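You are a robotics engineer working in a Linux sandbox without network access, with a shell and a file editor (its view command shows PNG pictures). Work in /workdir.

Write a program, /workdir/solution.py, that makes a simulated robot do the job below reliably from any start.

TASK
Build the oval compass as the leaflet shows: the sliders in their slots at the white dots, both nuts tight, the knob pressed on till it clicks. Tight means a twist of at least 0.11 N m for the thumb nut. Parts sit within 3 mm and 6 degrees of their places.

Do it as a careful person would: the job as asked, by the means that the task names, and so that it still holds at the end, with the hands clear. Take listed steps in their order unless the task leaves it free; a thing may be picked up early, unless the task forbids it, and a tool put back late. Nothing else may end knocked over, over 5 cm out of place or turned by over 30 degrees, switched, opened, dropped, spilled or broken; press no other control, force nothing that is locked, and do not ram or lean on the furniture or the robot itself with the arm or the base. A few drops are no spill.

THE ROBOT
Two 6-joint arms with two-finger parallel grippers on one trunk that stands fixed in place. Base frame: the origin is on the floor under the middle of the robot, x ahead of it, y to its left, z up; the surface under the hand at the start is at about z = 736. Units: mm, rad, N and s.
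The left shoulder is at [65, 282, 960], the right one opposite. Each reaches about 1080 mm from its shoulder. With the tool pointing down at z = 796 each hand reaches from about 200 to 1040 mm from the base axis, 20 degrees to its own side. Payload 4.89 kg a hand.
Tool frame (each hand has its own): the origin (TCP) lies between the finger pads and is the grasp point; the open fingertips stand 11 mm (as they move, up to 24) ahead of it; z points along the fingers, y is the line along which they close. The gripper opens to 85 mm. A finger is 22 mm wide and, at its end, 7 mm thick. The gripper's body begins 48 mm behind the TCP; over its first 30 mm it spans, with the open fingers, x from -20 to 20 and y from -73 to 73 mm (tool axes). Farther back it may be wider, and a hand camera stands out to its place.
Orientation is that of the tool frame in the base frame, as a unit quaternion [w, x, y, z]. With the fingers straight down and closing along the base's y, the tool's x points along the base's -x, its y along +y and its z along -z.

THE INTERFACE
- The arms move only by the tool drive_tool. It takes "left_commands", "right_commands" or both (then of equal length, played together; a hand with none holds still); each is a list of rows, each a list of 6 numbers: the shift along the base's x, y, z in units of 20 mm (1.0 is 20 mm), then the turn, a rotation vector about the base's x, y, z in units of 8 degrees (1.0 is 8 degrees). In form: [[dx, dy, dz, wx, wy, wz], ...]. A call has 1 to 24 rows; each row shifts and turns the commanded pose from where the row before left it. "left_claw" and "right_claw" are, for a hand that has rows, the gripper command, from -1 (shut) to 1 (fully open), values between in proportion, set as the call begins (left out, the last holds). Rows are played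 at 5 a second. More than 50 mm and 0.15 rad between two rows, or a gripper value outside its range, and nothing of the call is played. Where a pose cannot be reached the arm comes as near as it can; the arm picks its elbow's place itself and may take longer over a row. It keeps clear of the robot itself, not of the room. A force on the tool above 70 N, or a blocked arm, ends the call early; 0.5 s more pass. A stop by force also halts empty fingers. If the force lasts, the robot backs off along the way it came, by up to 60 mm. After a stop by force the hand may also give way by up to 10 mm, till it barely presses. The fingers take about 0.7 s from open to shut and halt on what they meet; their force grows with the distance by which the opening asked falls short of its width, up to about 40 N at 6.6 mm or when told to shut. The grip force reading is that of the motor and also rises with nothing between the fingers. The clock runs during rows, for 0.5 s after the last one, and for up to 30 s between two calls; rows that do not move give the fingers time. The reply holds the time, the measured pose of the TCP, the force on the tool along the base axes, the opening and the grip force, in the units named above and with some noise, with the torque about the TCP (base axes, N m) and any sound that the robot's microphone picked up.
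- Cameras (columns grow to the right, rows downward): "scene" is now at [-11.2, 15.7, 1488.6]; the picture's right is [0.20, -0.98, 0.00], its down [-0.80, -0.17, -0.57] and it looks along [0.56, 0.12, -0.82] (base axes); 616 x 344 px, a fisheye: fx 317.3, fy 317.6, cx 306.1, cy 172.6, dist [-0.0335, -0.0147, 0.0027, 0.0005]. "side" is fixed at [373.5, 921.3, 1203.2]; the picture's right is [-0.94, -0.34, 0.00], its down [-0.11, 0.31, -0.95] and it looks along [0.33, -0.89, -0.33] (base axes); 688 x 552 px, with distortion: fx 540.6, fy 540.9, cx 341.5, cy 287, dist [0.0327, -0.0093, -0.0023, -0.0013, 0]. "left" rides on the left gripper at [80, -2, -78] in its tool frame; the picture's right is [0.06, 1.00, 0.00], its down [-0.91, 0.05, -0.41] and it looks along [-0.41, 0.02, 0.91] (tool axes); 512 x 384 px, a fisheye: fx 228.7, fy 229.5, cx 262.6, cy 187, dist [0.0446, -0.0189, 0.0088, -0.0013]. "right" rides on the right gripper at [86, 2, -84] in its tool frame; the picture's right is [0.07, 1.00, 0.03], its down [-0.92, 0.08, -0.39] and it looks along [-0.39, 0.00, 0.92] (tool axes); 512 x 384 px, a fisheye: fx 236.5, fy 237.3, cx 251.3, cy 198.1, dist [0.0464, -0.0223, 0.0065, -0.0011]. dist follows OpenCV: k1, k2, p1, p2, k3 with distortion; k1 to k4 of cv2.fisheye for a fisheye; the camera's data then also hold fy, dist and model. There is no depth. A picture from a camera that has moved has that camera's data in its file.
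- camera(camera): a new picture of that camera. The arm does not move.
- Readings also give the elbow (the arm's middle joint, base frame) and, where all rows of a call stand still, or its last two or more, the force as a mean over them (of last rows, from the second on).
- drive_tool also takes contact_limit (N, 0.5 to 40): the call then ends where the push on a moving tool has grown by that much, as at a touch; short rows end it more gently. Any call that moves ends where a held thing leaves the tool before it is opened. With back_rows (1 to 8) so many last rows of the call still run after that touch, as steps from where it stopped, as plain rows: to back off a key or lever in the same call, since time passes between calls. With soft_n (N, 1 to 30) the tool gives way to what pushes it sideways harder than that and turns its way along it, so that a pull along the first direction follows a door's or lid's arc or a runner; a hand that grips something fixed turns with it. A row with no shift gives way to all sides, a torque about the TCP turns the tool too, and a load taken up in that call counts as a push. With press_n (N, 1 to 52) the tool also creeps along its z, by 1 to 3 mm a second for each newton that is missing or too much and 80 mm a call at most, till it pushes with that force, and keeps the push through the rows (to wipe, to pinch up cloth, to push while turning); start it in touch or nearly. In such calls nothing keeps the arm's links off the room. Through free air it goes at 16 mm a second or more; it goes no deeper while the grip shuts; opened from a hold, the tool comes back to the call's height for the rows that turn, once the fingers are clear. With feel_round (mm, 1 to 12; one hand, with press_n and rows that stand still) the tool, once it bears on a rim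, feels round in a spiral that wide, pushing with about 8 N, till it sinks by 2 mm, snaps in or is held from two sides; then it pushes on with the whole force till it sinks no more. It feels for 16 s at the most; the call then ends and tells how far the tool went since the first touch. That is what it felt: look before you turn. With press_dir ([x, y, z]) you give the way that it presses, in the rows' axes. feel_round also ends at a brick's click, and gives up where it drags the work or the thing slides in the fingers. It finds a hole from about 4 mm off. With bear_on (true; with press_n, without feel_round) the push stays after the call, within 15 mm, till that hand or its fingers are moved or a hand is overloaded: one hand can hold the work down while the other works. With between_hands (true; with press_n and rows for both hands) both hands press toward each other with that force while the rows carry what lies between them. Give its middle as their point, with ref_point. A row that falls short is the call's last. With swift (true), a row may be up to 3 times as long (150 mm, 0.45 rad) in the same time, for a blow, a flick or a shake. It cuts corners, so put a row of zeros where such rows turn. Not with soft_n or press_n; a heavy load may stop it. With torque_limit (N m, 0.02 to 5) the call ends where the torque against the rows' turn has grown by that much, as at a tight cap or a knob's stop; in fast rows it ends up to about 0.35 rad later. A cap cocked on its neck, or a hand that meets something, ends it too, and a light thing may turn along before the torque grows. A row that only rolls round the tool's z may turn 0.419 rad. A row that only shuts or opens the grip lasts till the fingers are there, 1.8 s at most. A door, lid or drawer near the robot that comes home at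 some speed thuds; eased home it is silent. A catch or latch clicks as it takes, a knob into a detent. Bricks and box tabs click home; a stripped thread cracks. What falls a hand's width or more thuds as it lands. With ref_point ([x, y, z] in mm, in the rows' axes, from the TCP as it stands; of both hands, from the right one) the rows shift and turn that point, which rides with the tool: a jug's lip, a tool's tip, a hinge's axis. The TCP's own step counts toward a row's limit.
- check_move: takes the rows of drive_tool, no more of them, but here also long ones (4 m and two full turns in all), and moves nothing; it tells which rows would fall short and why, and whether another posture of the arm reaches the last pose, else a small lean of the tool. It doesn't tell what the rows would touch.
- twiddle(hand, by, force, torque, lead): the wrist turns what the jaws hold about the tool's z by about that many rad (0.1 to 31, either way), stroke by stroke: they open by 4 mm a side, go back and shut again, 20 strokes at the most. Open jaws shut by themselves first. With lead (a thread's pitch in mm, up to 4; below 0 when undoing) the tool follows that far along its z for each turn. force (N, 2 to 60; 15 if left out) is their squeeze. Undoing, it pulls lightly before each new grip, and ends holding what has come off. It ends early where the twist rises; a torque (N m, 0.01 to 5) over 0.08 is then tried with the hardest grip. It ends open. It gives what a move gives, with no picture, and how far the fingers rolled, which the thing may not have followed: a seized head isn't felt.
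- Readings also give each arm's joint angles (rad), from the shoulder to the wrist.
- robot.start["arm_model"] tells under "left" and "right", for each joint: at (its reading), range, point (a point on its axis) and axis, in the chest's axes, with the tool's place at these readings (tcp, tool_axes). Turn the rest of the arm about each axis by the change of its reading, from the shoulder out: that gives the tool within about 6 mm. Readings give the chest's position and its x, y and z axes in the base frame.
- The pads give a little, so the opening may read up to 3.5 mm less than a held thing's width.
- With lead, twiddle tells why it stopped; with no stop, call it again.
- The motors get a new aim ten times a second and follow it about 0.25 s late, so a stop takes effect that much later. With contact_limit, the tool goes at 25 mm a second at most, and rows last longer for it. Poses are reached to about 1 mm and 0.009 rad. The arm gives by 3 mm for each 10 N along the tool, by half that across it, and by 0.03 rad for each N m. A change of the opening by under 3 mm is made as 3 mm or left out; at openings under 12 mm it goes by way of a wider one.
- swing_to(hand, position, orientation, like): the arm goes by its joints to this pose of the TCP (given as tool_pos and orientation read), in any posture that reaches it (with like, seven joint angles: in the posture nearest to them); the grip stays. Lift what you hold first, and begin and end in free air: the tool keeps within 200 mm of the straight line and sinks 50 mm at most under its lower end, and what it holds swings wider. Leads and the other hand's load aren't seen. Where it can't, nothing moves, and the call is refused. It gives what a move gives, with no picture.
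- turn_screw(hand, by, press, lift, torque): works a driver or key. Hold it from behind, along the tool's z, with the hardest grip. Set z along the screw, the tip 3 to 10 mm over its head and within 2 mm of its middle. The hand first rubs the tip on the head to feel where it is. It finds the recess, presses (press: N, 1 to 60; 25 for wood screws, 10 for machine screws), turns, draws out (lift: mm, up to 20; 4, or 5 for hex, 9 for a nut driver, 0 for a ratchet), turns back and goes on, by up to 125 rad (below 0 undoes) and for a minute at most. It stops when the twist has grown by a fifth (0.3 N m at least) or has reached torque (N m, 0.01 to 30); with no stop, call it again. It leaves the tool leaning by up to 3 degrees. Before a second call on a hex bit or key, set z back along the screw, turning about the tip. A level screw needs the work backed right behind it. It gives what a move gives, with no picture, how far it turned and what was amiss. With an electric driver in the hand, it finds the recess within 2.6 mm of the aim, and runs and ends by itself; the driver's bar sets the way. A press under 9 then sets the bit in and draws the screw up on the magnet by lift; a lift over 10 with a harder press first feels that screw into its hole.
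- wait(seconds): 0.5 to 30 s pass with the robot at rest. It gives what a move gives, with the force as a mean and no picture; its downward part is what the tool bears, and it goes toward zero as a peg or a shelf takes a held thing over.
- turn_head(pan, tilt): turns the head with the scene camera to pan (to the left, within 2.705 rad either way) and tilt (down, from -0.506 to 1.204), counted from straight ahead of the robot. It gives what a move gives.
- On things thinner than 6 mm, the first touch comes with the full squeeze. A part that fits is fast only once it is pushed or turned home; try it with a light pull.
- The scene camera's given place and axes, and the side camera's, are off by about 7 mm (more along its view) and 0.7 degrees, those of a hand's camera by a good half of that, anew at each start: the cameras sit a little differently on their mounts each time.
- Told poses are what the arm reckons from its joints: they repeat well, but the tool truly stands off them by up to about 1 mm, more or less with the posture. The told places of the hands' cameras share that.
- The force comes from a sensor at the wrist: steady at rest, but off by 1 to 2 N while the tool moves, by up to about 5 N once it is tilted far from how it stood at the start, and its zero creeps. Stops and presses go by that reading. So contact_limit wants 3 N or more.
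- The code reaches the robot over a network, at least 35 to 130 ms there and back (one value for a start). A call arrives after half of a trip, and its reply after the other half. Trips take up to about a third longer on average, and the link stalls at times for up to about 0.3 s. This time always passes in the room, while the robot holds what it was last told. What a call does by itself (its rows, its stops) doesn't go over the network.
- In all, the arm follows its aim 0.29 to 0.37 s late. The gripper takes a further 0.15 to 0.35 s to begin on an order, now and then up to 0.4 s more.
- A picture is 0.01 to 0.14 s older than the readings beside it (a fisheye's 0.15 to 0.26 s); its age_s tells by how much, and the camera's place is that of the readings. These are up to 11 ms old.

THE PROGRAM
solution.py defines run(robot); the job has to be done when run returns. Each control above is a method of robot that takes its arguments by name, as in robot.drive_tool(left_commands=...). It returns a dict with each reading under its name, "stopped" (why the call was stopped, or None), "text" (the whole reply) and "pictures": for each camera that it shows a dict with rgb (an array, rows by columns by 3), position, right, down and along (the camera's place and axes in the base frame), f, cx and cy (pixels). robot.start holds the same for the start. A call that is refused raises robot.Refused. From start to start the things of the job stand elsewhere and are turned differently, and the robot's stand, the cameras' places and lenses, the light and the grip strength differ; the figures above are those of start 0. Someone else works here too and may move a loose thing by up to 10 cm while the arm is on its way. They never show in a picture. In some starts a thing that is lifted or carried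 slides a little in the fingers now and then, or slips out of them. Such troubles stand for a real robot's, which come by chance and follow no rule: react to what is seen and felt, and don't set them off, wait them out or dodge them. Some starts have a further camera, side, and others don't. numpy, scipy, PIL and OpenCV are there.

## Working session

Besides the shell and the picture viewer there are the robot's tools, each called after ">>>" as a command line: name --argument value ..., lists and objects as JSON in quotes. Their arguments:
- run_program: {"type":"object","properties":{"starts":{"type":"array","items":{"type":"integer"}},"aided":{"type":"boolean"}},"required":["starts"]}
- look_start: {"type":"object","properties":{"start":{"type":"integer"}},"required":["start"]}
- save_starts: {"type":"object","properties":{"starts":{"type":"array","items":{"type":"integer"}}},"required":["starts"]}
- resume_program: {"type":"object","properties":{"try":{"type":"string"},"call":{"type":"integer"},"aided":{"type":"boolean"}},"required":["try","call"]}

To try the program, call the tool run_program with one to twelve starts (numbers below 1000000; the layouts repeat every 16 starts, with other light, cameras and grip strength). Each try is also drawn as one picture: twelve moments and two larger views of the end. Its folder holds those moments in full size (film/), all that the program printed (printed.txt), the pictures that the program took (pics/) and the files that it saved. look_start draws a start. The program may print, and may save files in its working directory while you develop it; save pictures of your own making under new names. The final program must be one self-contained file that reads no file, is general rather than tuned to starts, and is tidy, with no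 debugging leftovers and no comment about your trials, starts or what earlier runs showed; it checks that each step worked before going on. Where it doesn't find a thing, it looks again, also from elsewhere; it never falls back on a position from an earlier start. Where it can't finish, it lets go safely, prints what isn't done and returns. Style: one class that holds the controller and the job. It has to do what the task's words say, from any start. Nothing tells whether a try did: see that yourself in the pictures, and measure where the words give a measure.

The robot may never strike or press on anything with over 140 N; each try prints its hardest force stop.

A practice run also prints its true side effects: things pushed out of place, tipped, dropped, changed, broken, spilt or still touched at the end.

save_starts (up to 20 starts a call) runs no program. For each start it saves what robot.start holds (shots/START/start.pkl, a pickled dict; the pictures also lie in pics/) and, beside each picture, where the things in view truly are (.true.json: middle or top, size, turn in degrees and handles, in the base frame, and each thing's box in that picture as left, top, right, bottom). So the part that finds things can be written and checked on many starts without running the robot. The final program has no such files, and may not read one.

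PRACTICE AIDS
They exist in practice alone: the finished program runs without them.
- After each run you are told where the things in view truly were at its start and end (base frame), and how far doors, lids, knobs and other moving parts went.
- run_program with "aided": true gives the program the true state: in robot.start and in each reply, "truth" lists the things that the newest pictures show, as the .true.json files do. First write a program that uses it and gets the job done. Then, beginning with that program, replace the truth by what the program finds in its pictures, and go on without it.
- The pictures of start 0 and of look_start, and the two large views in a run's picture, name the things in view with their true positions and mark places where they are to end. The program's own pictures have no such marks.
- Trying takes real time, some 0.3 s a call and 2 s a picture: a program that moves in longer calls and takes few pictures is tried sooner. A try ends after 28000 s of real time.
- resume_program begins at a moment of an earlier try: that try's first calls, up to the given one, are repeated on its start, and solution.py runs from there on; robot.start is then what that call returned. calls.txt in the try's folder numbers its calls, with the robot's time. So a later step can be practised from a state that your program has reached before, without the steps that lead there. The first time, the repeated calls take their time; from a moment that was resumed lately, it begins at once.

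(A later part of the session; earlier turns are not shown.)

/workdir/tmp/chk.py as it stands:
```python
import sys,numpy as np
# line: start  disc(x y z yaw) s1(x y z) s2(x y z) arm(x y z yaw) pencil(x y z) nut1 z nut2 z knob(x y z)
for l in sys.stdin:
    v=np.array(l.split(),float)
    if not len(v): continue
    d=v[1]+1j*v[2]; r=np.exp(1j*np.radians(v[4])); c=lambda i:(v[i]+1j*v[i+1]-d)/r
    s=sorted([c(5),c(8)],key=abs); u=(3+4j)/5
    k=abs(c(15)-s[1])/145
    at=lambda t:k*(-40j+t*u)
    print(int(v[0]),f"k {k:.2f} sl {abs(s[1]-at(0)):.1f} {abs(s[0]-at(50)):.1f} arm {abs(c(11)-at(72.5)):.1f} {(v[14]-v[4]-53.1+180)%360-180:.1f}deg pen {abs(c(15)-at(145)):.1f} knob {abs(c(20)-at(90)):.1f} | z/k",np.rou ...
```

```bash
cd /workdir && python tmp/chk.py <<'EOF'
391 730 -27 748 152 703 -13 763 749 9 763 681 -23 765 -155 614 -55 779 771 771 665 -31 775
392 705 49 743 -136 677 78 758 684 27 758 686 3 761 -83 695 -72 775 766 766 689 -15 770
393 559 151 752 150 577 184 766 533 166 766 513 157 768 -156 450 130 781 773 773 498 150 777
394 678 76 750 -103 640 85 763 672 48 763 686 32 766 -50 730 -22 779 771 771 696 19 775
395 651 125 749 -138 622 156 764 628 103 764 630 79 766 -84 638 2 781 772 772 632 60 776
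396 602 176 740 -69 564 162 755 614 147 754 637 140 757 -16 709 119 771 763 762 654 135 767
397 653 129 753 -63 617 110 768 668 102 768 691 97 770 -10 765 83 784 776 776 709 94 780
398 583 24 754 -13 574 -14 768 612 18 768 630 33 770 41 684 80 784 775 775 643 45 780
399 732 24 746 -61 747 -2 759 700 5 759 768 -5 761 -8 836 -14 774 766 766 784 -7 770
400 703 47 744 63 740 28 759 717 76 759 706 98 762 116 672 168 776 768 767 698 115 772
401 591 206 745 -176 587 247 759 561 203 759 548 183 762 -122 507 120 776 767 767 538 168 772
402 628 112 755 -85 586 109 770 631 81 770 651 68 772 -32 717 28 787 778 778 667 58 782
EOF
L=$(grep "did not close on the knob" runs/062_start400/log.txt | head -1 | awk '{print $1}'); tmp/lg 062_start400 $((L-8)) $((L+60)) 'fit |align|probe|sight' 190 | head -70
```

```text
391 k 1.03 sl 0.5 0.6 arm 1.0 -0.1deg pen 0.9 knob 1.1 | z/k [14.6 14.6 16.5 30.1 22.3 22.3 26.2]
392 k 1.04 sl 1.4 1.5 arm 1.2 -0.1deg pen 1.1 knob 1.6 | z/k [14.4 14.4 17.3 30.7 22.1 22.1 25.9]
393 k 0.95 sl 1.0 1.5 arm 1.6 0.9deg pen 1.2 knob 1.3 | z/k [14.7 14.7 16.8 30.5 22.1 22.1 26.3]
394 k 0.96 sl 0.5 0.5 arm 0.9 -0.1deg pen 0.6 knob 0.8 | z/k [13.5 13.5 16.6 30.1 21.8 21.8 25.9]
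395 k 1.07 sl 0.9 1.0 arm 0.9 0.9deg pen 1.8 knob 1.4 | z/k [14.  14.  15.9 30.  21.5 21.5 25.3]
396 k 1.04 sl 1.3 0.8 arm 1.3 -0.1deg pen 0.8 knob 0.8 | z/k [14.4 13.4 16.3 29.7 22.1 21.1 25.9]
397 k 1.04 sl 1.0 1.1 arm 0.9 -0.1deg pen 1.6 knob 1.0 | z/k [14.5 14.5 16.4 29.9 22.2 22.2 26. ]
398 k 1.00 sl 0.9 0.8 arm 1.4 0.9deg pen 1.8 knob 2.0 | z/k [14.  14.  16.  30.1 21.  21.  26.1]
399 k 0.95 sl 1.3 1.7 arm 1.7 -0.1deg pen 1.4 knob 1.2 | z/k [13.7 13.7 15.8 29.6 21.1 21.1 25.3]
400 k 1.07 sl 1.3 0.7 arm 1.2 -0.1deg pen 1.0 knob 1.0 | z/k [14.  14.  16.8 29.8 22.4 21.4 26.1]
401 k 1.04 sl 1.2 1.3 arm 1.4 0.9deg pen 1.3 knob 1.1 | z/k [13.5 13.5 16.4 29.9 21.3 21.3 26.1]
402 k 1.06 sl 0.8 0.8 arm 0.4 -0.1deg pen 1.2 knob 0.2 | z/k [14.1 14.1 16.  30.1 21.7 21.7 25.4]
 36 70 snap v16 left <[935.2 114.7 110.2] h63.8 t160.2>
 36 70 see_disc (v16) -> True disc <[914.4 198.8 0.] h-2.5 t0.0>
 36 70 calibrate (left) -> None [-1.75 0.94 1.79] [-0.44 -0.17 -0.65] table 735.89 k 1.0654 
 36 70 survey () -> None 
 36 70 best_work_place () -> <[705. 50. 0.] h57.5 t0.0> 
 38 82 snap v17 left <[771.4 183.3 125.2] h166.1 t165.4>
 40 85 snap v18 left <[754.2 104.7 79.1] h166.1 t179.5>
 40 85 measure (knob, (v17, v18), (sight(0.82 [685. 126. 10.]), sight(0.93 [686. 127. 10.]))) -> True knob <[674. 123.4 9.6] h-154.4 t90.0>
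 40 85 choose_grip (knob, None, 6) -> (left, grip(lean 38 cost 21.5 direct False at [-0.4 0. 15.4])) 
 42 92 drive 9 c4 <[707.5 132.8 25.1] h-164.3 t128.1> F [-3.5, -0.5, -1.6] M 0.11 gap 29.7 
 43 93 drive 2 0 {} <[707.5 132.7 25.1] h-163.7 t128.3> F [-3.5, -0.4, -1.6] M 0.11 gap 0.0 
 43 93 grasp (knob, grip(lean 38 cost 21.5 direct False at [-0.4 0. 15.4])) RAISED the jaws did not close on the knob
 43 93 set_aside (knob) RAISED the jaws did not close on the knob
 43 93 lay_out_disc () RAISED the jaws did not close on the knob
 45 97 recover () -> None 
 45 97 best_work_place () -> <[705. 50. 0.] h57.5 t0.0> 
 47 101 snap v19 left <[772.6 185.2 121.8] h165.8 t165.7>
 49 104 snap v20 left <[746.5 15.4 78.7] h159.5 t179.7>
 49 104 measure (knob, (v19, v20), (sight(0.88 [680. 45. 10.]), sight(0.96 [679. 45. 10.]))) -> True knob <[668.8 52.3 9.6] h-17.1 t90.0>
 49 104 choose_grip (knob, None, 6) -> (right, grip(lean 38 cost 21.5 direct False at [-0.4 0. 15.4])) 
 54 119 snap v21 right <[817. 201.7 104.6] h-33.2 t151.4>
 55 122 calibrate (right) RAISED a move ended early: out of reach
 55 122 set_aside (knob) RAISED a move ended early: out of reach
 55 122 lay_out_disc () RAISED a move ended early: out of reach
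 57 125 recover () -> None 
 57 125 best_work_place () -> <[705. 50. 0.] h57.5 t0.0> 
 61 138 snap v22 left <[773. 92.9 121.3] h159.9 t166.1>
 63 141 snap v23 left <[746.7 15.6 79.2] h159.4 t179.8>
 63 141 measure (knob, (v22, v23), (sight(0.85 [680. 45. 10.]), sight(0.95 [679. 45. 10.]))) -> True knob <[668.9 52.2 9.6] h-22.7 t90.0>
 63 141 choose_grip (knob, None, 6) -> (right, grip(lean 38 cost 21.6 direct False at [-0.4 0. 15.4])) 
 68 157 snap v24 right <[817.3 200.6 104.9] h-33.2 t151.5>
 69 161 calibrate (right) RAISED a move ended early: out of reach
 69 161 set_aside (knob) RAISED a move ended early: out of reach
 69 161 lay_out_disc () RAISED a move ended early: out of reach
 71 164 recover () -> None 
 71 164 best_work_place () -> <[705. 50. 0.] h57.5 t0.0> 
 75 177 snap v25 left <[772.6 92.6 122.7] h159.5 t165.4>
 77 180 snap v26 left <[745.5 16.6 78.1] h159.6 t179.9>
 77 180 measure (knob, (v25, v26), (sight(0.86 [679. 46. 10.]), sight(0.94 [679. 46. 10.]))) -> True knob <[668.7 52.4 9.6] h-25.8 t90.0>
 77 180 choose_grip (knob, None, 6) -> (right, grip(lean 38 cost 21.6 direct False at [-0.4 0. 15.4])) 
 81 195 snap v27 right <[816.4 200.8 105.1] h-33.4 t151.5>
 82 199 calibrate (right) RAISED a move ended early: out of reach
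 82 199 set_aside (knob) RAISED a move ended early: out of reach
 82 199 lay_out_disc () RAISED a move ended early: out of reach
 84 202 recover () -> None 
 86 206 snap v28 right <[583.1 -97.6 230.1] h-145.7 t179.8>
 88 210 snap v29 right <[800.2 -98.7 230.] h159.4 t160.0>
 90 213 snap v30 right <[750.8 -284. 230.2] h-163.1 t160.0>
 92 216 snap v31 right <[573.3 -262. 230.3] h-146.9 t179.8>
 95 226 snap v32 left <[574.9 66. 230.6] h155.7 t179.5>
 97 229 snap v33 left <[781.8 72. 230.2] h147.0 t159.6>
 99 232 snap v34 left <[818. 276.1 229.9] h140.8 t160.3>
101 236 snap v35 left <[622.3 308.3 230.] h-173.3 t179.7>
101 236 survey () -> None 
101 236 best_work_place () -> <[705. 50. 0.] h57.5 t0.0> 
103 246 snap v36 left <[769.9 95.8 121.4] h159.7 t165.7>
```

```bash
cd /workdir && grep -n "out of reach" runs/062_start400/log.txt | sed -E 's/ +/ /g' | cut -c1-150; grep -h "contact_limit': 18}" runs/062*/log.txt | sed -E 's/ +/ /g' | cut -c1-130
```

```text
56: 55 122 calibrate (right) RAISED a move ended early: out of reach
57: 55 122 set_aside (knob) RAISED a move ended early: out of reach
58: 55 122 lay_out_disc () RAISED a move ended early: out of reach
70: 69 161 calibrate (right) RAISED a move ended early: out of reach
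71: 69 161 set_aside (knob) RAISED a move ended early: out of reach
72: 69 161 lay_out_disc () RAISED a move ended early: out of reach
84: 82 199 calibrate (right) RAISED a move ended early: out of reach
85: 82 199 set_aside (knob) RAISED a move ended early: out of reach
86: 82 199 lay_out_disc () RAISED a move ended early: out of reach
115:110 268 calibrate (right) RAISED a move ended early: out of reach
116:110 268 set_aside (knob) RAISED a move ended early: out of reach
117:110 268 lay_out_disc () RAISED a move ended early: out of reach
129:124 305 calibrate (right) RAISED a move ended early: out of reach
130:124 305 set_aside (knob) RAISED a move ended early: out of reach
131:124 305 lay_out_disc () RAISED a move ended early: out of reach
143:138 344 calibrate (right) RAISED a move ended early: out of reach
144:138 344 set_aside (knob) RAISED a move ended early: out of reach
145:138 344 lay_out_disc () RAISED a move ended early: out of reach
157:152 381 calibrate (right) RAISED a move ended early: out of reach
158:152 381 set_aside (knob) RAISED a move ended early: out of reach
159:152 381 lay_out_disc () RAISED a move ended early: out of reach
171:166 418 calibrate (right) RAISED a move ended early: out of reach
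172:166 418 set_aside (knob) RAISED a move ended early: out of reach
173:166 418 lay_out_disc () RAISED a move ended early: out of reach
202:195 488 calibrate (right) RAISED a move ended early: out of reach
203:195 488 set_aside (knob) RAISED a move ended early: out of reach
204:195 488 lay_out_disc () RAISED a move ended early: out of reach
 63 145 drive 14 None {'contact_limit': 18} <[714.9 -53.8 30.6] h151.4 t179.1> F [-3.2, -4.6, 13.3] M -0.05 gap 51.6 
 60 142 drive 14 None {'contact_limit': 18} <[682.8 26.2 31.1] h133.2 t179.9> F [0.9, 0.2, -0.6] M 0.02 gap 52.8 stopped in row 14
 46 106 drive 14 None {'contact_limit': 18} <[516.6 147.8 31.5] h152.2 t179.9> F [-0.8, -0.5, 2.3] M 0.1 gap 48.0 stopped in row 1
 45 105 drive 14 None {'contact_limit': 18} <[688. 105.5 31.2] h163.7 t179.7> F [0.2, 1.1, 1.5] M -0.06 gap 48.1 stopped in row 14
 60 145 drive 14 None {'contact_limit': 18} <[631.5 101.9 32.7] h135.0 t180.0> F [-0.9, 0.4, 1.2] M 0.08 gap 53.6 stopped in row 1
 60 140 drive 14 None {'contact_limit': 18} <[572.7 165.3 32.6] h111.8 t179.9> F [0.9, 0.0, 0.2] M 0.02 gap 52.4 stopped in row 14
 61 148 drive 14 None {'contact_limit': 18} <[624.4 113.4 31.4] h111.0 t179.7> F [-0.2, 0.1, 0.9] M 0.05 gap 52.1 stopped in row 1
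 50 116 drive 14 None {'contact_limit': 18} <[715.7 51.4 30.5] h-149.0 t179.8> F [-0.8, -2.6, 11.9] M 0.04 gap 47.2 
237 600 drive 14 None {'contact_limit': 18} <[676.7 67.3 30.2] h-122.5 t178.9> F [-1.2, -1.2, 0.2] M -0.04 gap 53.7 stopped in row
 73 169 drive 14 None {'contact_limit': 18} <[622.3 118.2 32. ] h167.5 t179.7> F [0.1, 0.2, 0.3] M 0.01 gap 52.0 stopped in row 14
 83 183 drive 14 None {'contact_limit': 18} <[656.1 133.3 32.2] h176.0 t179.7> F [-0.5, -1.6, 1.8] M 0.08 gap 53.3 stopped in row 
```

```bash
cd /workdir && wc -l src/*.py && cat mk.sh && sed -n 1,420p src/d_job.py
```

```text
   327 src/a_geometry.py
   221 src/b_vision.py
   270 src/c_search.py
  1097 src/d_job.py
    79 src/z_debug.py
  1994 total
#!/bin/bash
cd /workdir
if [ "$1" = final ]; then cat src/[a-y]_*.py > solution.py; else cat src/[a-z]_*.py > solution.py; fi
python -c "import ast;ast.parse(open('/workdir/solution.py').read())" && python -c "import runpy;runpy.run_path('/workdir/solution.py')" && wc -l solution.py

# ---------------------------------------------------------------- the robot at work

STILL = [0.0] * 6
LEANS = (0, 180, *np.outer((12, 22, 30, 38, 46, 52, 60, 68, 90, 115, 127, 138, 150), (1, -1)).flat)
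PUSH_LEANS = (0, 15, 30, 42)
SPOTS = np.array([shift(x, y, 0) for x in range(430, 781, 25) for y in range(-300, 301, 25)])
MID_TABLE = np.array([620.0, 0.0, 0.0])
LIFT, PENCIL_LIFT = 12, 62  # the pencil must leave its holder even if it slides in the fingers
TIGHT_TWIST = 0.19  # N m: the 0.11 that the task asks for, and a margin
STROKE = 5.6  # rad
TRIES = 12


class CompassBuilder:
    """Works with one hand at a time. Heights count from the table top, as that hand reckons it.
    A step that finds something amiss raises RuntimeError and is then tried anew."""

    def __init__(self, robot):
        self.robot, self.state, self.hand = robot, robot.start, HANDS[0]
        self.table = dict.fromkeys(HANDS, TABLE_GUESS)
        self.mount = dict.fromkeys(HANDS, np.eye(4))
        self.eye = {hand: carry(inv(self.told_pose(hand)), robot.start["pictures"][hand]["position"])
                    for hand in HANDS}
        self.table_tint, self.calibrated = {}, set()
        self.scale, self.surveys, self.look_alikes = 1.0, 0, []
        self.heights = np.zeros(CELLS.shape[:2], np.float32)
        self.parts = [
            SimpleNamespace(kind=kind, pose=None, seated=False, fast=False, misses=[], doubts=0)
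            for kind in ("disc", "slider", "slider", "arm", "nut", "nut", "knob", "pencil")]
        self.disc, self.arm, self.knob, self.pencil = (self.parts[i] for i in (0, 3, 6, 7))
        self.sliders, self.nuts = self.parts[1:3], self.parts[4:6]
        self.held = self.grip = self.work_place = None
        self.clicked = self.retrying = False
        self.chance = np.random.default_rng(0)

    # ------------------------------------------------------------ moving

    def told_pose(self, hand):
        pose = shift(self.state[f"{hand}_tool_pos"])
        pose[:3, :3] = Rotation.from_quat(np.roll(self.state[f"{hand}_orientation"], -1)).as_matrix()
        return pose

    def pose(self):
        return raised(self.told_pose(self.hand), -self.table[self.hand])

    def reading(self, name):
        return self.state[f"{self.hand}_{name}"]

    def upright(self, place, roll=0.0):
        """The tool's pose at this place with the fingers straight down and this roll of the wrist."""
        x, _, _, _ = wrist_axes(self.hand, place, -Z)
        return shift(place) @ turn(Z, heading(-x) - np.degrees(roll)) @ DOWN

    def leaning(self, place, degrees):
        """A frame at this place that leans towards the hand's shoulder."""
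        towards = unit((LEFT_SHOULDER * (1, SIDE[self.hand], 1) - place) * (X + Y))
        return shift(place) @ turn(np.cross(Z, towards), degrees)

    def drive(self, rows, gap=None, **limits):
        """Plays the rows; returns why they were stopped, if they were."""
        if gap is not None:
            limits[f"{self.hand}_claw"] = float(np.clip(gap / 42.5 - 1, -1, 1))
        for start in range(0, len(rows), 24):
            commands = {f"{self.hand}_commands": np.array(rows[start:start + 24], float).tolist()}
            self.state = self.robot.drive_tool(**commands, **limits)
            self.clicked |= any(sound in str(self.state.get("heard")) for sound in ("snap", "click"))
            if self.held:
                self.held.pose = self.pose() @ inv(self.grip.tool)
                if ("left the tool" in (self.state["stopped"] or "")
                        or self.reading("finger_gap") < 0.5 * self.grip.width):
                    lost, self.held = self.held, None
                    lost.pose = level(raised(lost.pose, -lost.pose[2, 3]))
                    raise RuntimeError(f"the {lost.kind} left the fingers")
            if self.state["stopped"]:
                return self.state["stopped"]
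        return None

    def move(self, *poses, step=40.0, **settings):
        """Moves along these poses, with a halt at each sharp corner."""
        rows = []
        for start, end in zip((self.pose(),) + poses, poses):
            leg = rows_between(self.hand, start, end, step)
            if rows and angle_between(np.array(rows[-1][:3]), np.array(leg[0][:3])) > 50:
                rows.append(STILL)
            rows += leg
        stopped = self.drive(rows + [STILL] * 2, **settings)
        if stopped or poses and self.off_by(poses[-1]) > 15:
            raise RuntimeError(f"a move ended early: {stopped or 'out of reach'}")

    def off_by(self, pose):
        """How far the fingertips are from where this pose has them; a degree counts as 1.2 mm."""
        error = inv(pose @ shift(0, 0, 30)) @ self.pose() @ shift(0, 0, 30)
        return max(length(error[:3, 3]), 70 * Rotation.from_matrix(error[:3, :3]).magnitude())

    def align(self, pose):
        """Goes exactly to a near pose. The arm ignores small steps, so it gets there by a hop."""
        for _ in range(3):
            if self.off_by(pose) > 0.45:
                self.move(raised(pose, 4) @ turn(Z, 1.6), pose)
        if self.off_by(pose) > 2:
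            raise RuntimeError("the arm does not reach its aim")

    def probe(self, pose, step=2.0, force=4):
        """Goes slowly towards a pose till the hand touches something; returns the way left."""
        self.drive(rows_between(self.hand, self.pose(), pose, step) + [STILL], contact_limit=force)
        return length(pose[:3, 3] - self.pose()[:3, 3])

    def rise(self, height, step=12.0):
        self.move(raised(self.pose(), height), step=step)

    def unload(self):
        """Takes a downward push off the work."""
        self.drive([[0, 0, max(self.reading("ft_force")[2], 0) / STIFFNESS / 20, 0, 0, 0]])

    def span(self, gap=None):
        """Points that span the hand and what it holds, in the tool frame."""
        points = hand_points(self.reading("finger_gap") if gap is None else gap)
        if self.held:
            points = np.vstack([points, carry(inv(self.grip.tool), self.filling(self.held.kind))])
        return points

    def lift_needed(self, poses, gap):
        """By how much each of these poses must rise for the hand and its load to have room."""
        depths = depths_in(self.obstacles(self.held), 10, poses, self.span(gap)).max(1)
        return depths + (28 if self.held is self.pencil else 10 if self.held else 20)

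    def travel(self, pose, gap=None):
        """Goes to a pose from above, over what stands on the way. A load is kept near the table."""
        start, step = self.pose(), 15.0 if self.held else 35.0
        poses = way(self.hand, start, pose, 4 * len(rows_between(self.hand, start, pose, step)))
        if self.held:
            margin = 80 if self.held is self.arm else 25
            poses = detour(self.hand, self.obstacles(self.held), margin, poses)
        lifts = np.maximum(self.lift_needed(poses, gap), -np.inf if self.held else 0)
        lifts[[0, -1]] = np.maximum(lifts[[0, -1]], 0)
        levels = ndimage.maximum_filter1d(poses[:, 2, 3] + lifts, 11)[::4]
        stops, marks = poses[::4], np.arange(len(levels))
        stops[:, 2, 3] = np.max(levels - 0.8 * step * np.abs(marks - marks[:, None]), axis=1)
        stops[:, :3, 3] -= overreach(self.hand, stops)
        self.move(*stops, pose, gap=gap, step=1.35 * step)

    def park(self):
        rest = shift(460, 540 * SIDE[self.hand], 280) @ DOWN
        if self.off_by(rest) > 10:
            self.travel(rest, gap=30)

    def use(self, hand):
        if hand != self.hand:
            self.park()
            self.hand = hand

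    def hand_for(self, place):
        """The hand at work, if it reaches this place with ease; else the nearer one."""
        stays = reaches_down(self.hand, place) and SIDE[self.hand] * place[1] > -240
        return max(HANDS, key=lambda hand: (hand in self.calibrated, hand == self.hand and stays,
                                            SIDE[hand] * place[1]))

    # ------------------------------------------------------------ what is where

    def bodies(self, kind, pose=np.eye(4)):
        return [carry(pose, body * self.scale) for body in BODIES[kind]]

    def placed(self, parts):
        return [body for part in parts if part and part.pose is not None
                for body in self.bodies(part.kind, part.pose)]

    def built_in(self, kind):
        return self.placed([part for part in self.parts if part.seated and part.kind == kind])

    def filling(self, kind):
        """Points all over a part, in its own frame."""
        corners = [body[::1 + len(body) // 40] for body in self.bodies(kind)]
        return np.vstack([c.mean(0) + (c - c.mean(0)) * (share, share, 1) for c in corners
                          for share in np.linspace(1, 0, 2 + int(np.ptp(c[:, 0]) / 30))])

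    def middle(self, part):
        return carry(part.pose, middle_of(part.kind) * self.scale)

    def on(self, part, place):
        """A place given on a part of scale 1, as a level pose over the table."""
        return level(part.pose @ resized(place, self.scale))

    def grounded(self, part, pose):
        """The part's pose when it is turned like this and touches the table at the origin."""
        attitude = resized(pose, 0)
        return raised(attitude, max(-np.vstack(self.bodies(part.kind, attitude))[:, 2].min(), 0))

    def radius(self, place):
        """How far a place lies from the disc's axis, at scale 1."""
        return length((place - self.disc.pose[:3, 3])[:2]) / self.scale

    def ground(self, place):
        """The height of the disc under this place, or else of the table."""
        radius = self.radius(place)
        height = DISC_TOP if radius < PLATFORM_RADIUS else SLOT_FLOOR if radius < DISC_RADIUS else 0
        return height * self.scale

    def perched(self, part):
        """Whether a small loose part lies on the disc or against it."""
        return part.kind in PERCHES and self.radius(self.middle(part)) < DISC_RADIUS + 15

    def obstacles(self, *left_out):
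        return with_bodies(self.heights, self.placed(
            [part for part in self.parts if all(part is not other for other in left_out)]))

    def chart(self, *views):
        """Takes what the views show into the map of heights."""
        seen = heights_seen(views, self.placed(self.parts))
        below = ((length(CELLS[..., :2] - views[-1].pose[:2, 3]) < 120)
                 & (sample(grow(views[-1].clear, -6), project(views[-1], CELLS)) > 0.5))
        self.heights = np.minimum(seen, np.maximum(self.heights, LOOSE_HEIGHT * below))

    def shift_assembly(self, disc_pose):
        motion = disc_pose @ inv(self.disc.pose)
        for part in self.parts:
            if part.seated or part is self.disc:
                part.pose = motion @ part.pose

    # ------------------------------------------------------------ looking round

    def settle(self, view):
        """Gives the view its camera's true pose, as far as that is known by now."""
        view.pose = raised(view.told, -self.table[view.hand]) @ self.mount[view.hand]
        return view

    def snap(self):
        view = read_picture(self.robot.camera(camera=self.hand)["pictures"][self.hand])
        view.hand = self.hand
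        self.settle(view)
        pixels = np.dstack(np.mgrid[:view.rgb.shape[0], :view.rgb.shape[1]][::-1])
        gripper = [carry(self.pose(), body) for body in gripper_bodies(self.reading("finger_gap"))]
        view.clear = ((length(pixels - view.centre) < 1.08 * view.focal[0])
                      & ~grow(draw(view, gripper), 2 if self.hand in self.calibrated else 10))
        view.clear[[0, -1]] = view.clear[:, [0, -1]] = False
        if self.hand not in self.table_tint:
            beneath = length(at_height(view, pixels, 0) - (650, view.pose[1, 3], 0)) < 190
            self.table_tint[self.hand] = np.median(view.tint[view.clear & beneath], 0)
        sort_colours(view, self.table_tint[self.hand])
        return view

    def look_at(self, point, attitude, distance, ray=(-0.1, 0, 1)):
        """A view of a point along a ray (in tool axes), with the hand in about this attitude. It
        backs off, and leans towards its shoulder, as far as room and reach make it."""
        choices = [(lean, more) for lean in range(0, 50, 4) for more in range(0, 160, 15)]
        poses = np.array([self.leaning(point, lean) @ resized(attitude, 0)
                          @ shift(-self.eye[self.hand] - (distance + more) * unit(np.array(ray)))
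                          for lean, more in choices])
        gap = None if self.held else 30
        costs = np.dot(choices, (1, 0.25)) + 5 * np.maximum(self.lift_needed(poses, gap), 0)
        self.travel(poses[np.argmin(costs + 1e4 * ~in_reach(self.hand, poses, 0))], gap)
        return self.snap()

    def sweep(self):
        """Views of the whole table from both hands, from other places each time."""
        views = []
        for hand in sorted(HANDS, key=lambda other: other != self.hand):
            self.use(hand)
            for x, y, lean in ((570, 60, 0), (780, 70, 20), (780, 270, 20), (600, 270, 0)):
                dx, dy, yaw = self.chance.uniform(-40, 40, 3) * min(self.surveys, 1)
                place = shift(x + dx, (y + dy) * SIDE[hand], 230)
                self.travel(place @ turn(Z, yaw) @ turn(Y, -lean) @ DOWN, gap=5)
                views.append(self.snap())
        self.surveys += 1
        return views

    def survey(self):
        """Finds the disc and the loose parts anywhere on the table and maps what else is there."""
        views = self.sweep()
        disc = max(map(sight_disc, views), key=lambda found: found.score)
        if disc.score < 0.3:
            raise RuntimeError("the disc is not to be seen")
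        if not self.calibrated:
            self.scale = disc.scale
            self.disc.pose = self.work_place = shift(disc.place)
        self.shift_assembly(shift(disc.place - self.disc.pose[:3, 3]) @ self.disc.pose)
        disc_as_seen = self.placed([self.disc])
        if not self.calibrated:
            self.heights = heights_seen(views, disc_as_seen)
            self.calibrate(HANDS[int(disc.place[1] < 0)])
        views = [self.settle(view) for view in views]
        for kind in AREA:
            self.take_stock(views, kind)
        self.heights = heights_seen(views, disc_as_seen + self.placed(self.parts[1:]))

    def take_stock(self, views, kind):
        """Puts the loose parts of a kind where the views agree best on seeing one, the nearest to
        the disc first. One that is known to lie on the disc counts as seen, as it hardly shows."""
        loose = [part for part in self.parts if part.kind == kind and not part.seated]
        found = [sightings(view, kind, self.scale, self.built_in(kind)) for view in views]
        found.append([SimpleNamespace(score=1.0, pose=part.pose, place=self.middle(part))
                      for part in loose if part.pose is not None and self.perched(part)])
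        near, taken = 45 if kind == "arm" else 18, []

        def support(one):
            votes = [max([other.score ** 3 for other in seen if length(other.place - one.place) < near],
                         default=0) for seen in found]
            letdowns = [other == kind and length((one.place - place)[:2]) < 24
                        for other, place in self.look_alikes]
            return (one.score + sum(votes)) * 0.5 ** sum(letdowns)

        likely = [one for seen in found for one in seen if one.score > 0.4]
        for one in sorted(likely, key=support)[::-1]:
            if all(length((one.place - other.place)[:2]) > 24 for other in taken):
                taken.append(one)
        poses = sorted((one.pose for one in taken[:len(loose)]),
                       key=lambda pose: length((pose - self.disc.pose)[:2, 3]))
        for part, pose in itertools.zip_longest(loose, poses):
            part.pose = pose

    def calibrate(self, hand):
        """Learns on the disc's dots how this hand's camera sits, and the height of the table."""
        self.use(hand)
        centre, views = self.middle(self.disc), []
        for i in range(9):
            attitude = turn(carry(turn(Z, 137 * i), X), 20) @ self.upright(centre, 0.5 * i - 2)
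            ray = (0.22 * np.cos(2.1 * i) - 0.15, 0.4 * np.sin(2.1 * i), 1)
            views.append(self.look_at(centre, attitude, 180 + 20 * (i % 3), ray))
            found = sight_disc(views[-1])
            centre = found.place if found.score > 0.3 else centre
        self.shift_assembly(shift((centre - self.disc.pose[:3, 3]) * (X + Y)) @ self.disc.pose)
        mount, dots, agreement = fit_mount(views)
        if len(dots) == 0 or agreement < 0.7:
            raise RuntimeError("the views of the disc's dots do not agree")
        if len(dots) == len(DOTS):
            self.scale = np.sqrt(dots.var(0).sum() / DOTS.var(0).sum())
        self.mount[hand] = mount
        for other in {hand, *(set(HANDS) - self.calibrated)}:
            self.table[other] = dots[:, 2].mean() - DISC_TOP * self.scale
        rims = [sight_disc(self.settle(view)) for view in views]
        if len(dots) != len(DOTS) and not self.calibrated:
            self.scale = np.median([found.scale for found in rims if found.score > 0.2] + [self.scale])
        self.calibrated.add(hand)
        self.see_disc(views[-1])

    # ------------------------------------------------------------ measuring loose parts

    def fit(self, views, kind, pose, slack, **options):
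        holes = [hole * self.scale for hole in HOLES.get(kind, ())]
        return fit_pose(views, shape(kind, self.scale), pose, slack, holes, **options)

    def sight_part(self, view, part):
        """The patch near the part's last known place that looks most like it."""
        place = self.middle(part)
        found = [one for one in sightings(view, part.kind, self.scale, self.built_in(part.kind))
                 if one.score > 0.4 and length(one.place - place) < 170]
        return max(found, key=lambda one: one.score - length(one.place - place) / 300, default=None)

    def across(self, place, part):
        """An upright tool pose from which a long part shows from side to side of the picture."""
        pose = self.upright(place)
        return pose @ turn(-Z, wrap(heading(part.pose[:3, 0]) - heading(pose[:3, 1]), 180))

    def examine(self, part):
        """Measures how a loose part lies, from aslant and from above. Tells whether it is there.
        A small one that lies on the disc in no known way counts as missed already."""
        for side, roll, pitch in ((1, 0.0, 0.0), (-1, -0.5, 0.2), (1, 1.0, -0.2)):
            views, seen = [], []
            for slant, distance in ((0.25 * side, 215), (0, 175 if part is self.arm else 150)):
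                place = self.middle(part)
                attitude = self.across(place, part) if part is self.arm else self.upright(place, roll)
                attitude = attitude @ spin((slant, pitch, 0))
                views.append(self.look_at(place, attitude, distance, (-0.05, -slant, 1)))
                seen.append(self.sight_part(views[-1], part))
                part.pose = seen[-1].pose if seen[-1] else part.pose
            if not any(seen) and side < 0:
                break
            if all(seen) and self.measure(part, views, seen):
                self.chart(*views)
                return True
        lodged = all(seen) and self.perched(part)
        part.misses += [self.hand] * 2 * lodged
        return lodged

    def measure(self, part, views, seen):
        """Tries each way in which the part may lie against the views; keeps the one that fits best.
        It may lean or lie on something only if it is higher than it would be on the table."""
        def merit(fit):
            bore = sum(bore_evidence(view, fit[0], self.scale) for view in views if part is self.knob)
            return fit[1] + 0.05 * (fit[0][2, 2] > 0.9) + 0.5 * bore

        place, middle = seen[-1].place, middle_of(part.kind) * self.scale
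        lift = meeting_point([view.pose[:3, 3] for view in views], [one.place for one in seen])
        half_turn = shift(place) @ turn(Z, 180) @ shift(-place)
        guesses = seen[-1].guesses + [half_turn @ pose for pose in seen[-1].guesses
                                      if part is self.arm or abs(pose[2, 2]) < 0.9]
        fits = [self.fit(views, part.kind, guess, (6, 6, 0.1, 0, 0, 12)) for guess in guesses]
        if max(match for _, match in fits) < (0.95 if part is self.arm else 0.65):
            for guess in guesses:
                pose, match = self.fit(views, part.kind, shift(lift - carry(guess, middle)) @ guess,
                                       (6, 6, 6, 15, 15, 12), reaches=(9, 6, 4, 3, 2, 2))
                if (carry(pose, middle) - carry(guess, middle))[2] > 2.5:
                    fits.append((pose, match - 0.05))
        pose, match = max(fits, key=merit)
        part.pose = pose if match > 0.45 else part.pose
        return match > 0.45

    def see_held(self, view):
        """Measures how the part sits between the fingers, where it may have slid or turned. They
        can hide all of the pencil."""
        part, pivot = self.held, self.pose() @ shift(0, 0, 20)
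        if part is self.pencil and part.pose[:3, 2] @ pivot[:3, 0] < 0.15:
            part.pose = part.pose @ shift(0, 0, -pencil_slide(view, part.pose, self.scale))
        lean, twist = 1.5 if part.kind in ("nut", "knob") else 6, 15 if part.kind == "slider" else 0.5
        near, far = (4, 2, 2), (12, 9, 6, 4, 2, 2)
        fits = [self.fit([view], part.kind, raised(part.pose, -slid), (1, 1, 8, 0, lean, twist),
                         pivot=pivot, reaches=reaches)
                for slid, reaches in ((0, near), (0, far), (9, far))]
        pose, match = max(fits, key=lambda fit: fit[1] + 0.08 * (fit is fits[0]))
        if match > 0.6:
            part.pose = pose
        elif part.doubts < 2 and part is not self.pencil:
            part.doubts += 1
            raise RuntimeError(f"the {part.kind} does not sit in the fingers as it was taken")
        self.grip.tool = inv(part.pose) @ self.pose()

    # ------------------------------------------------------------ measuring the compass

    def see_disc(self, view):
        """Measures the disc's place on its rim, and its heading on the dots while they show."""
```

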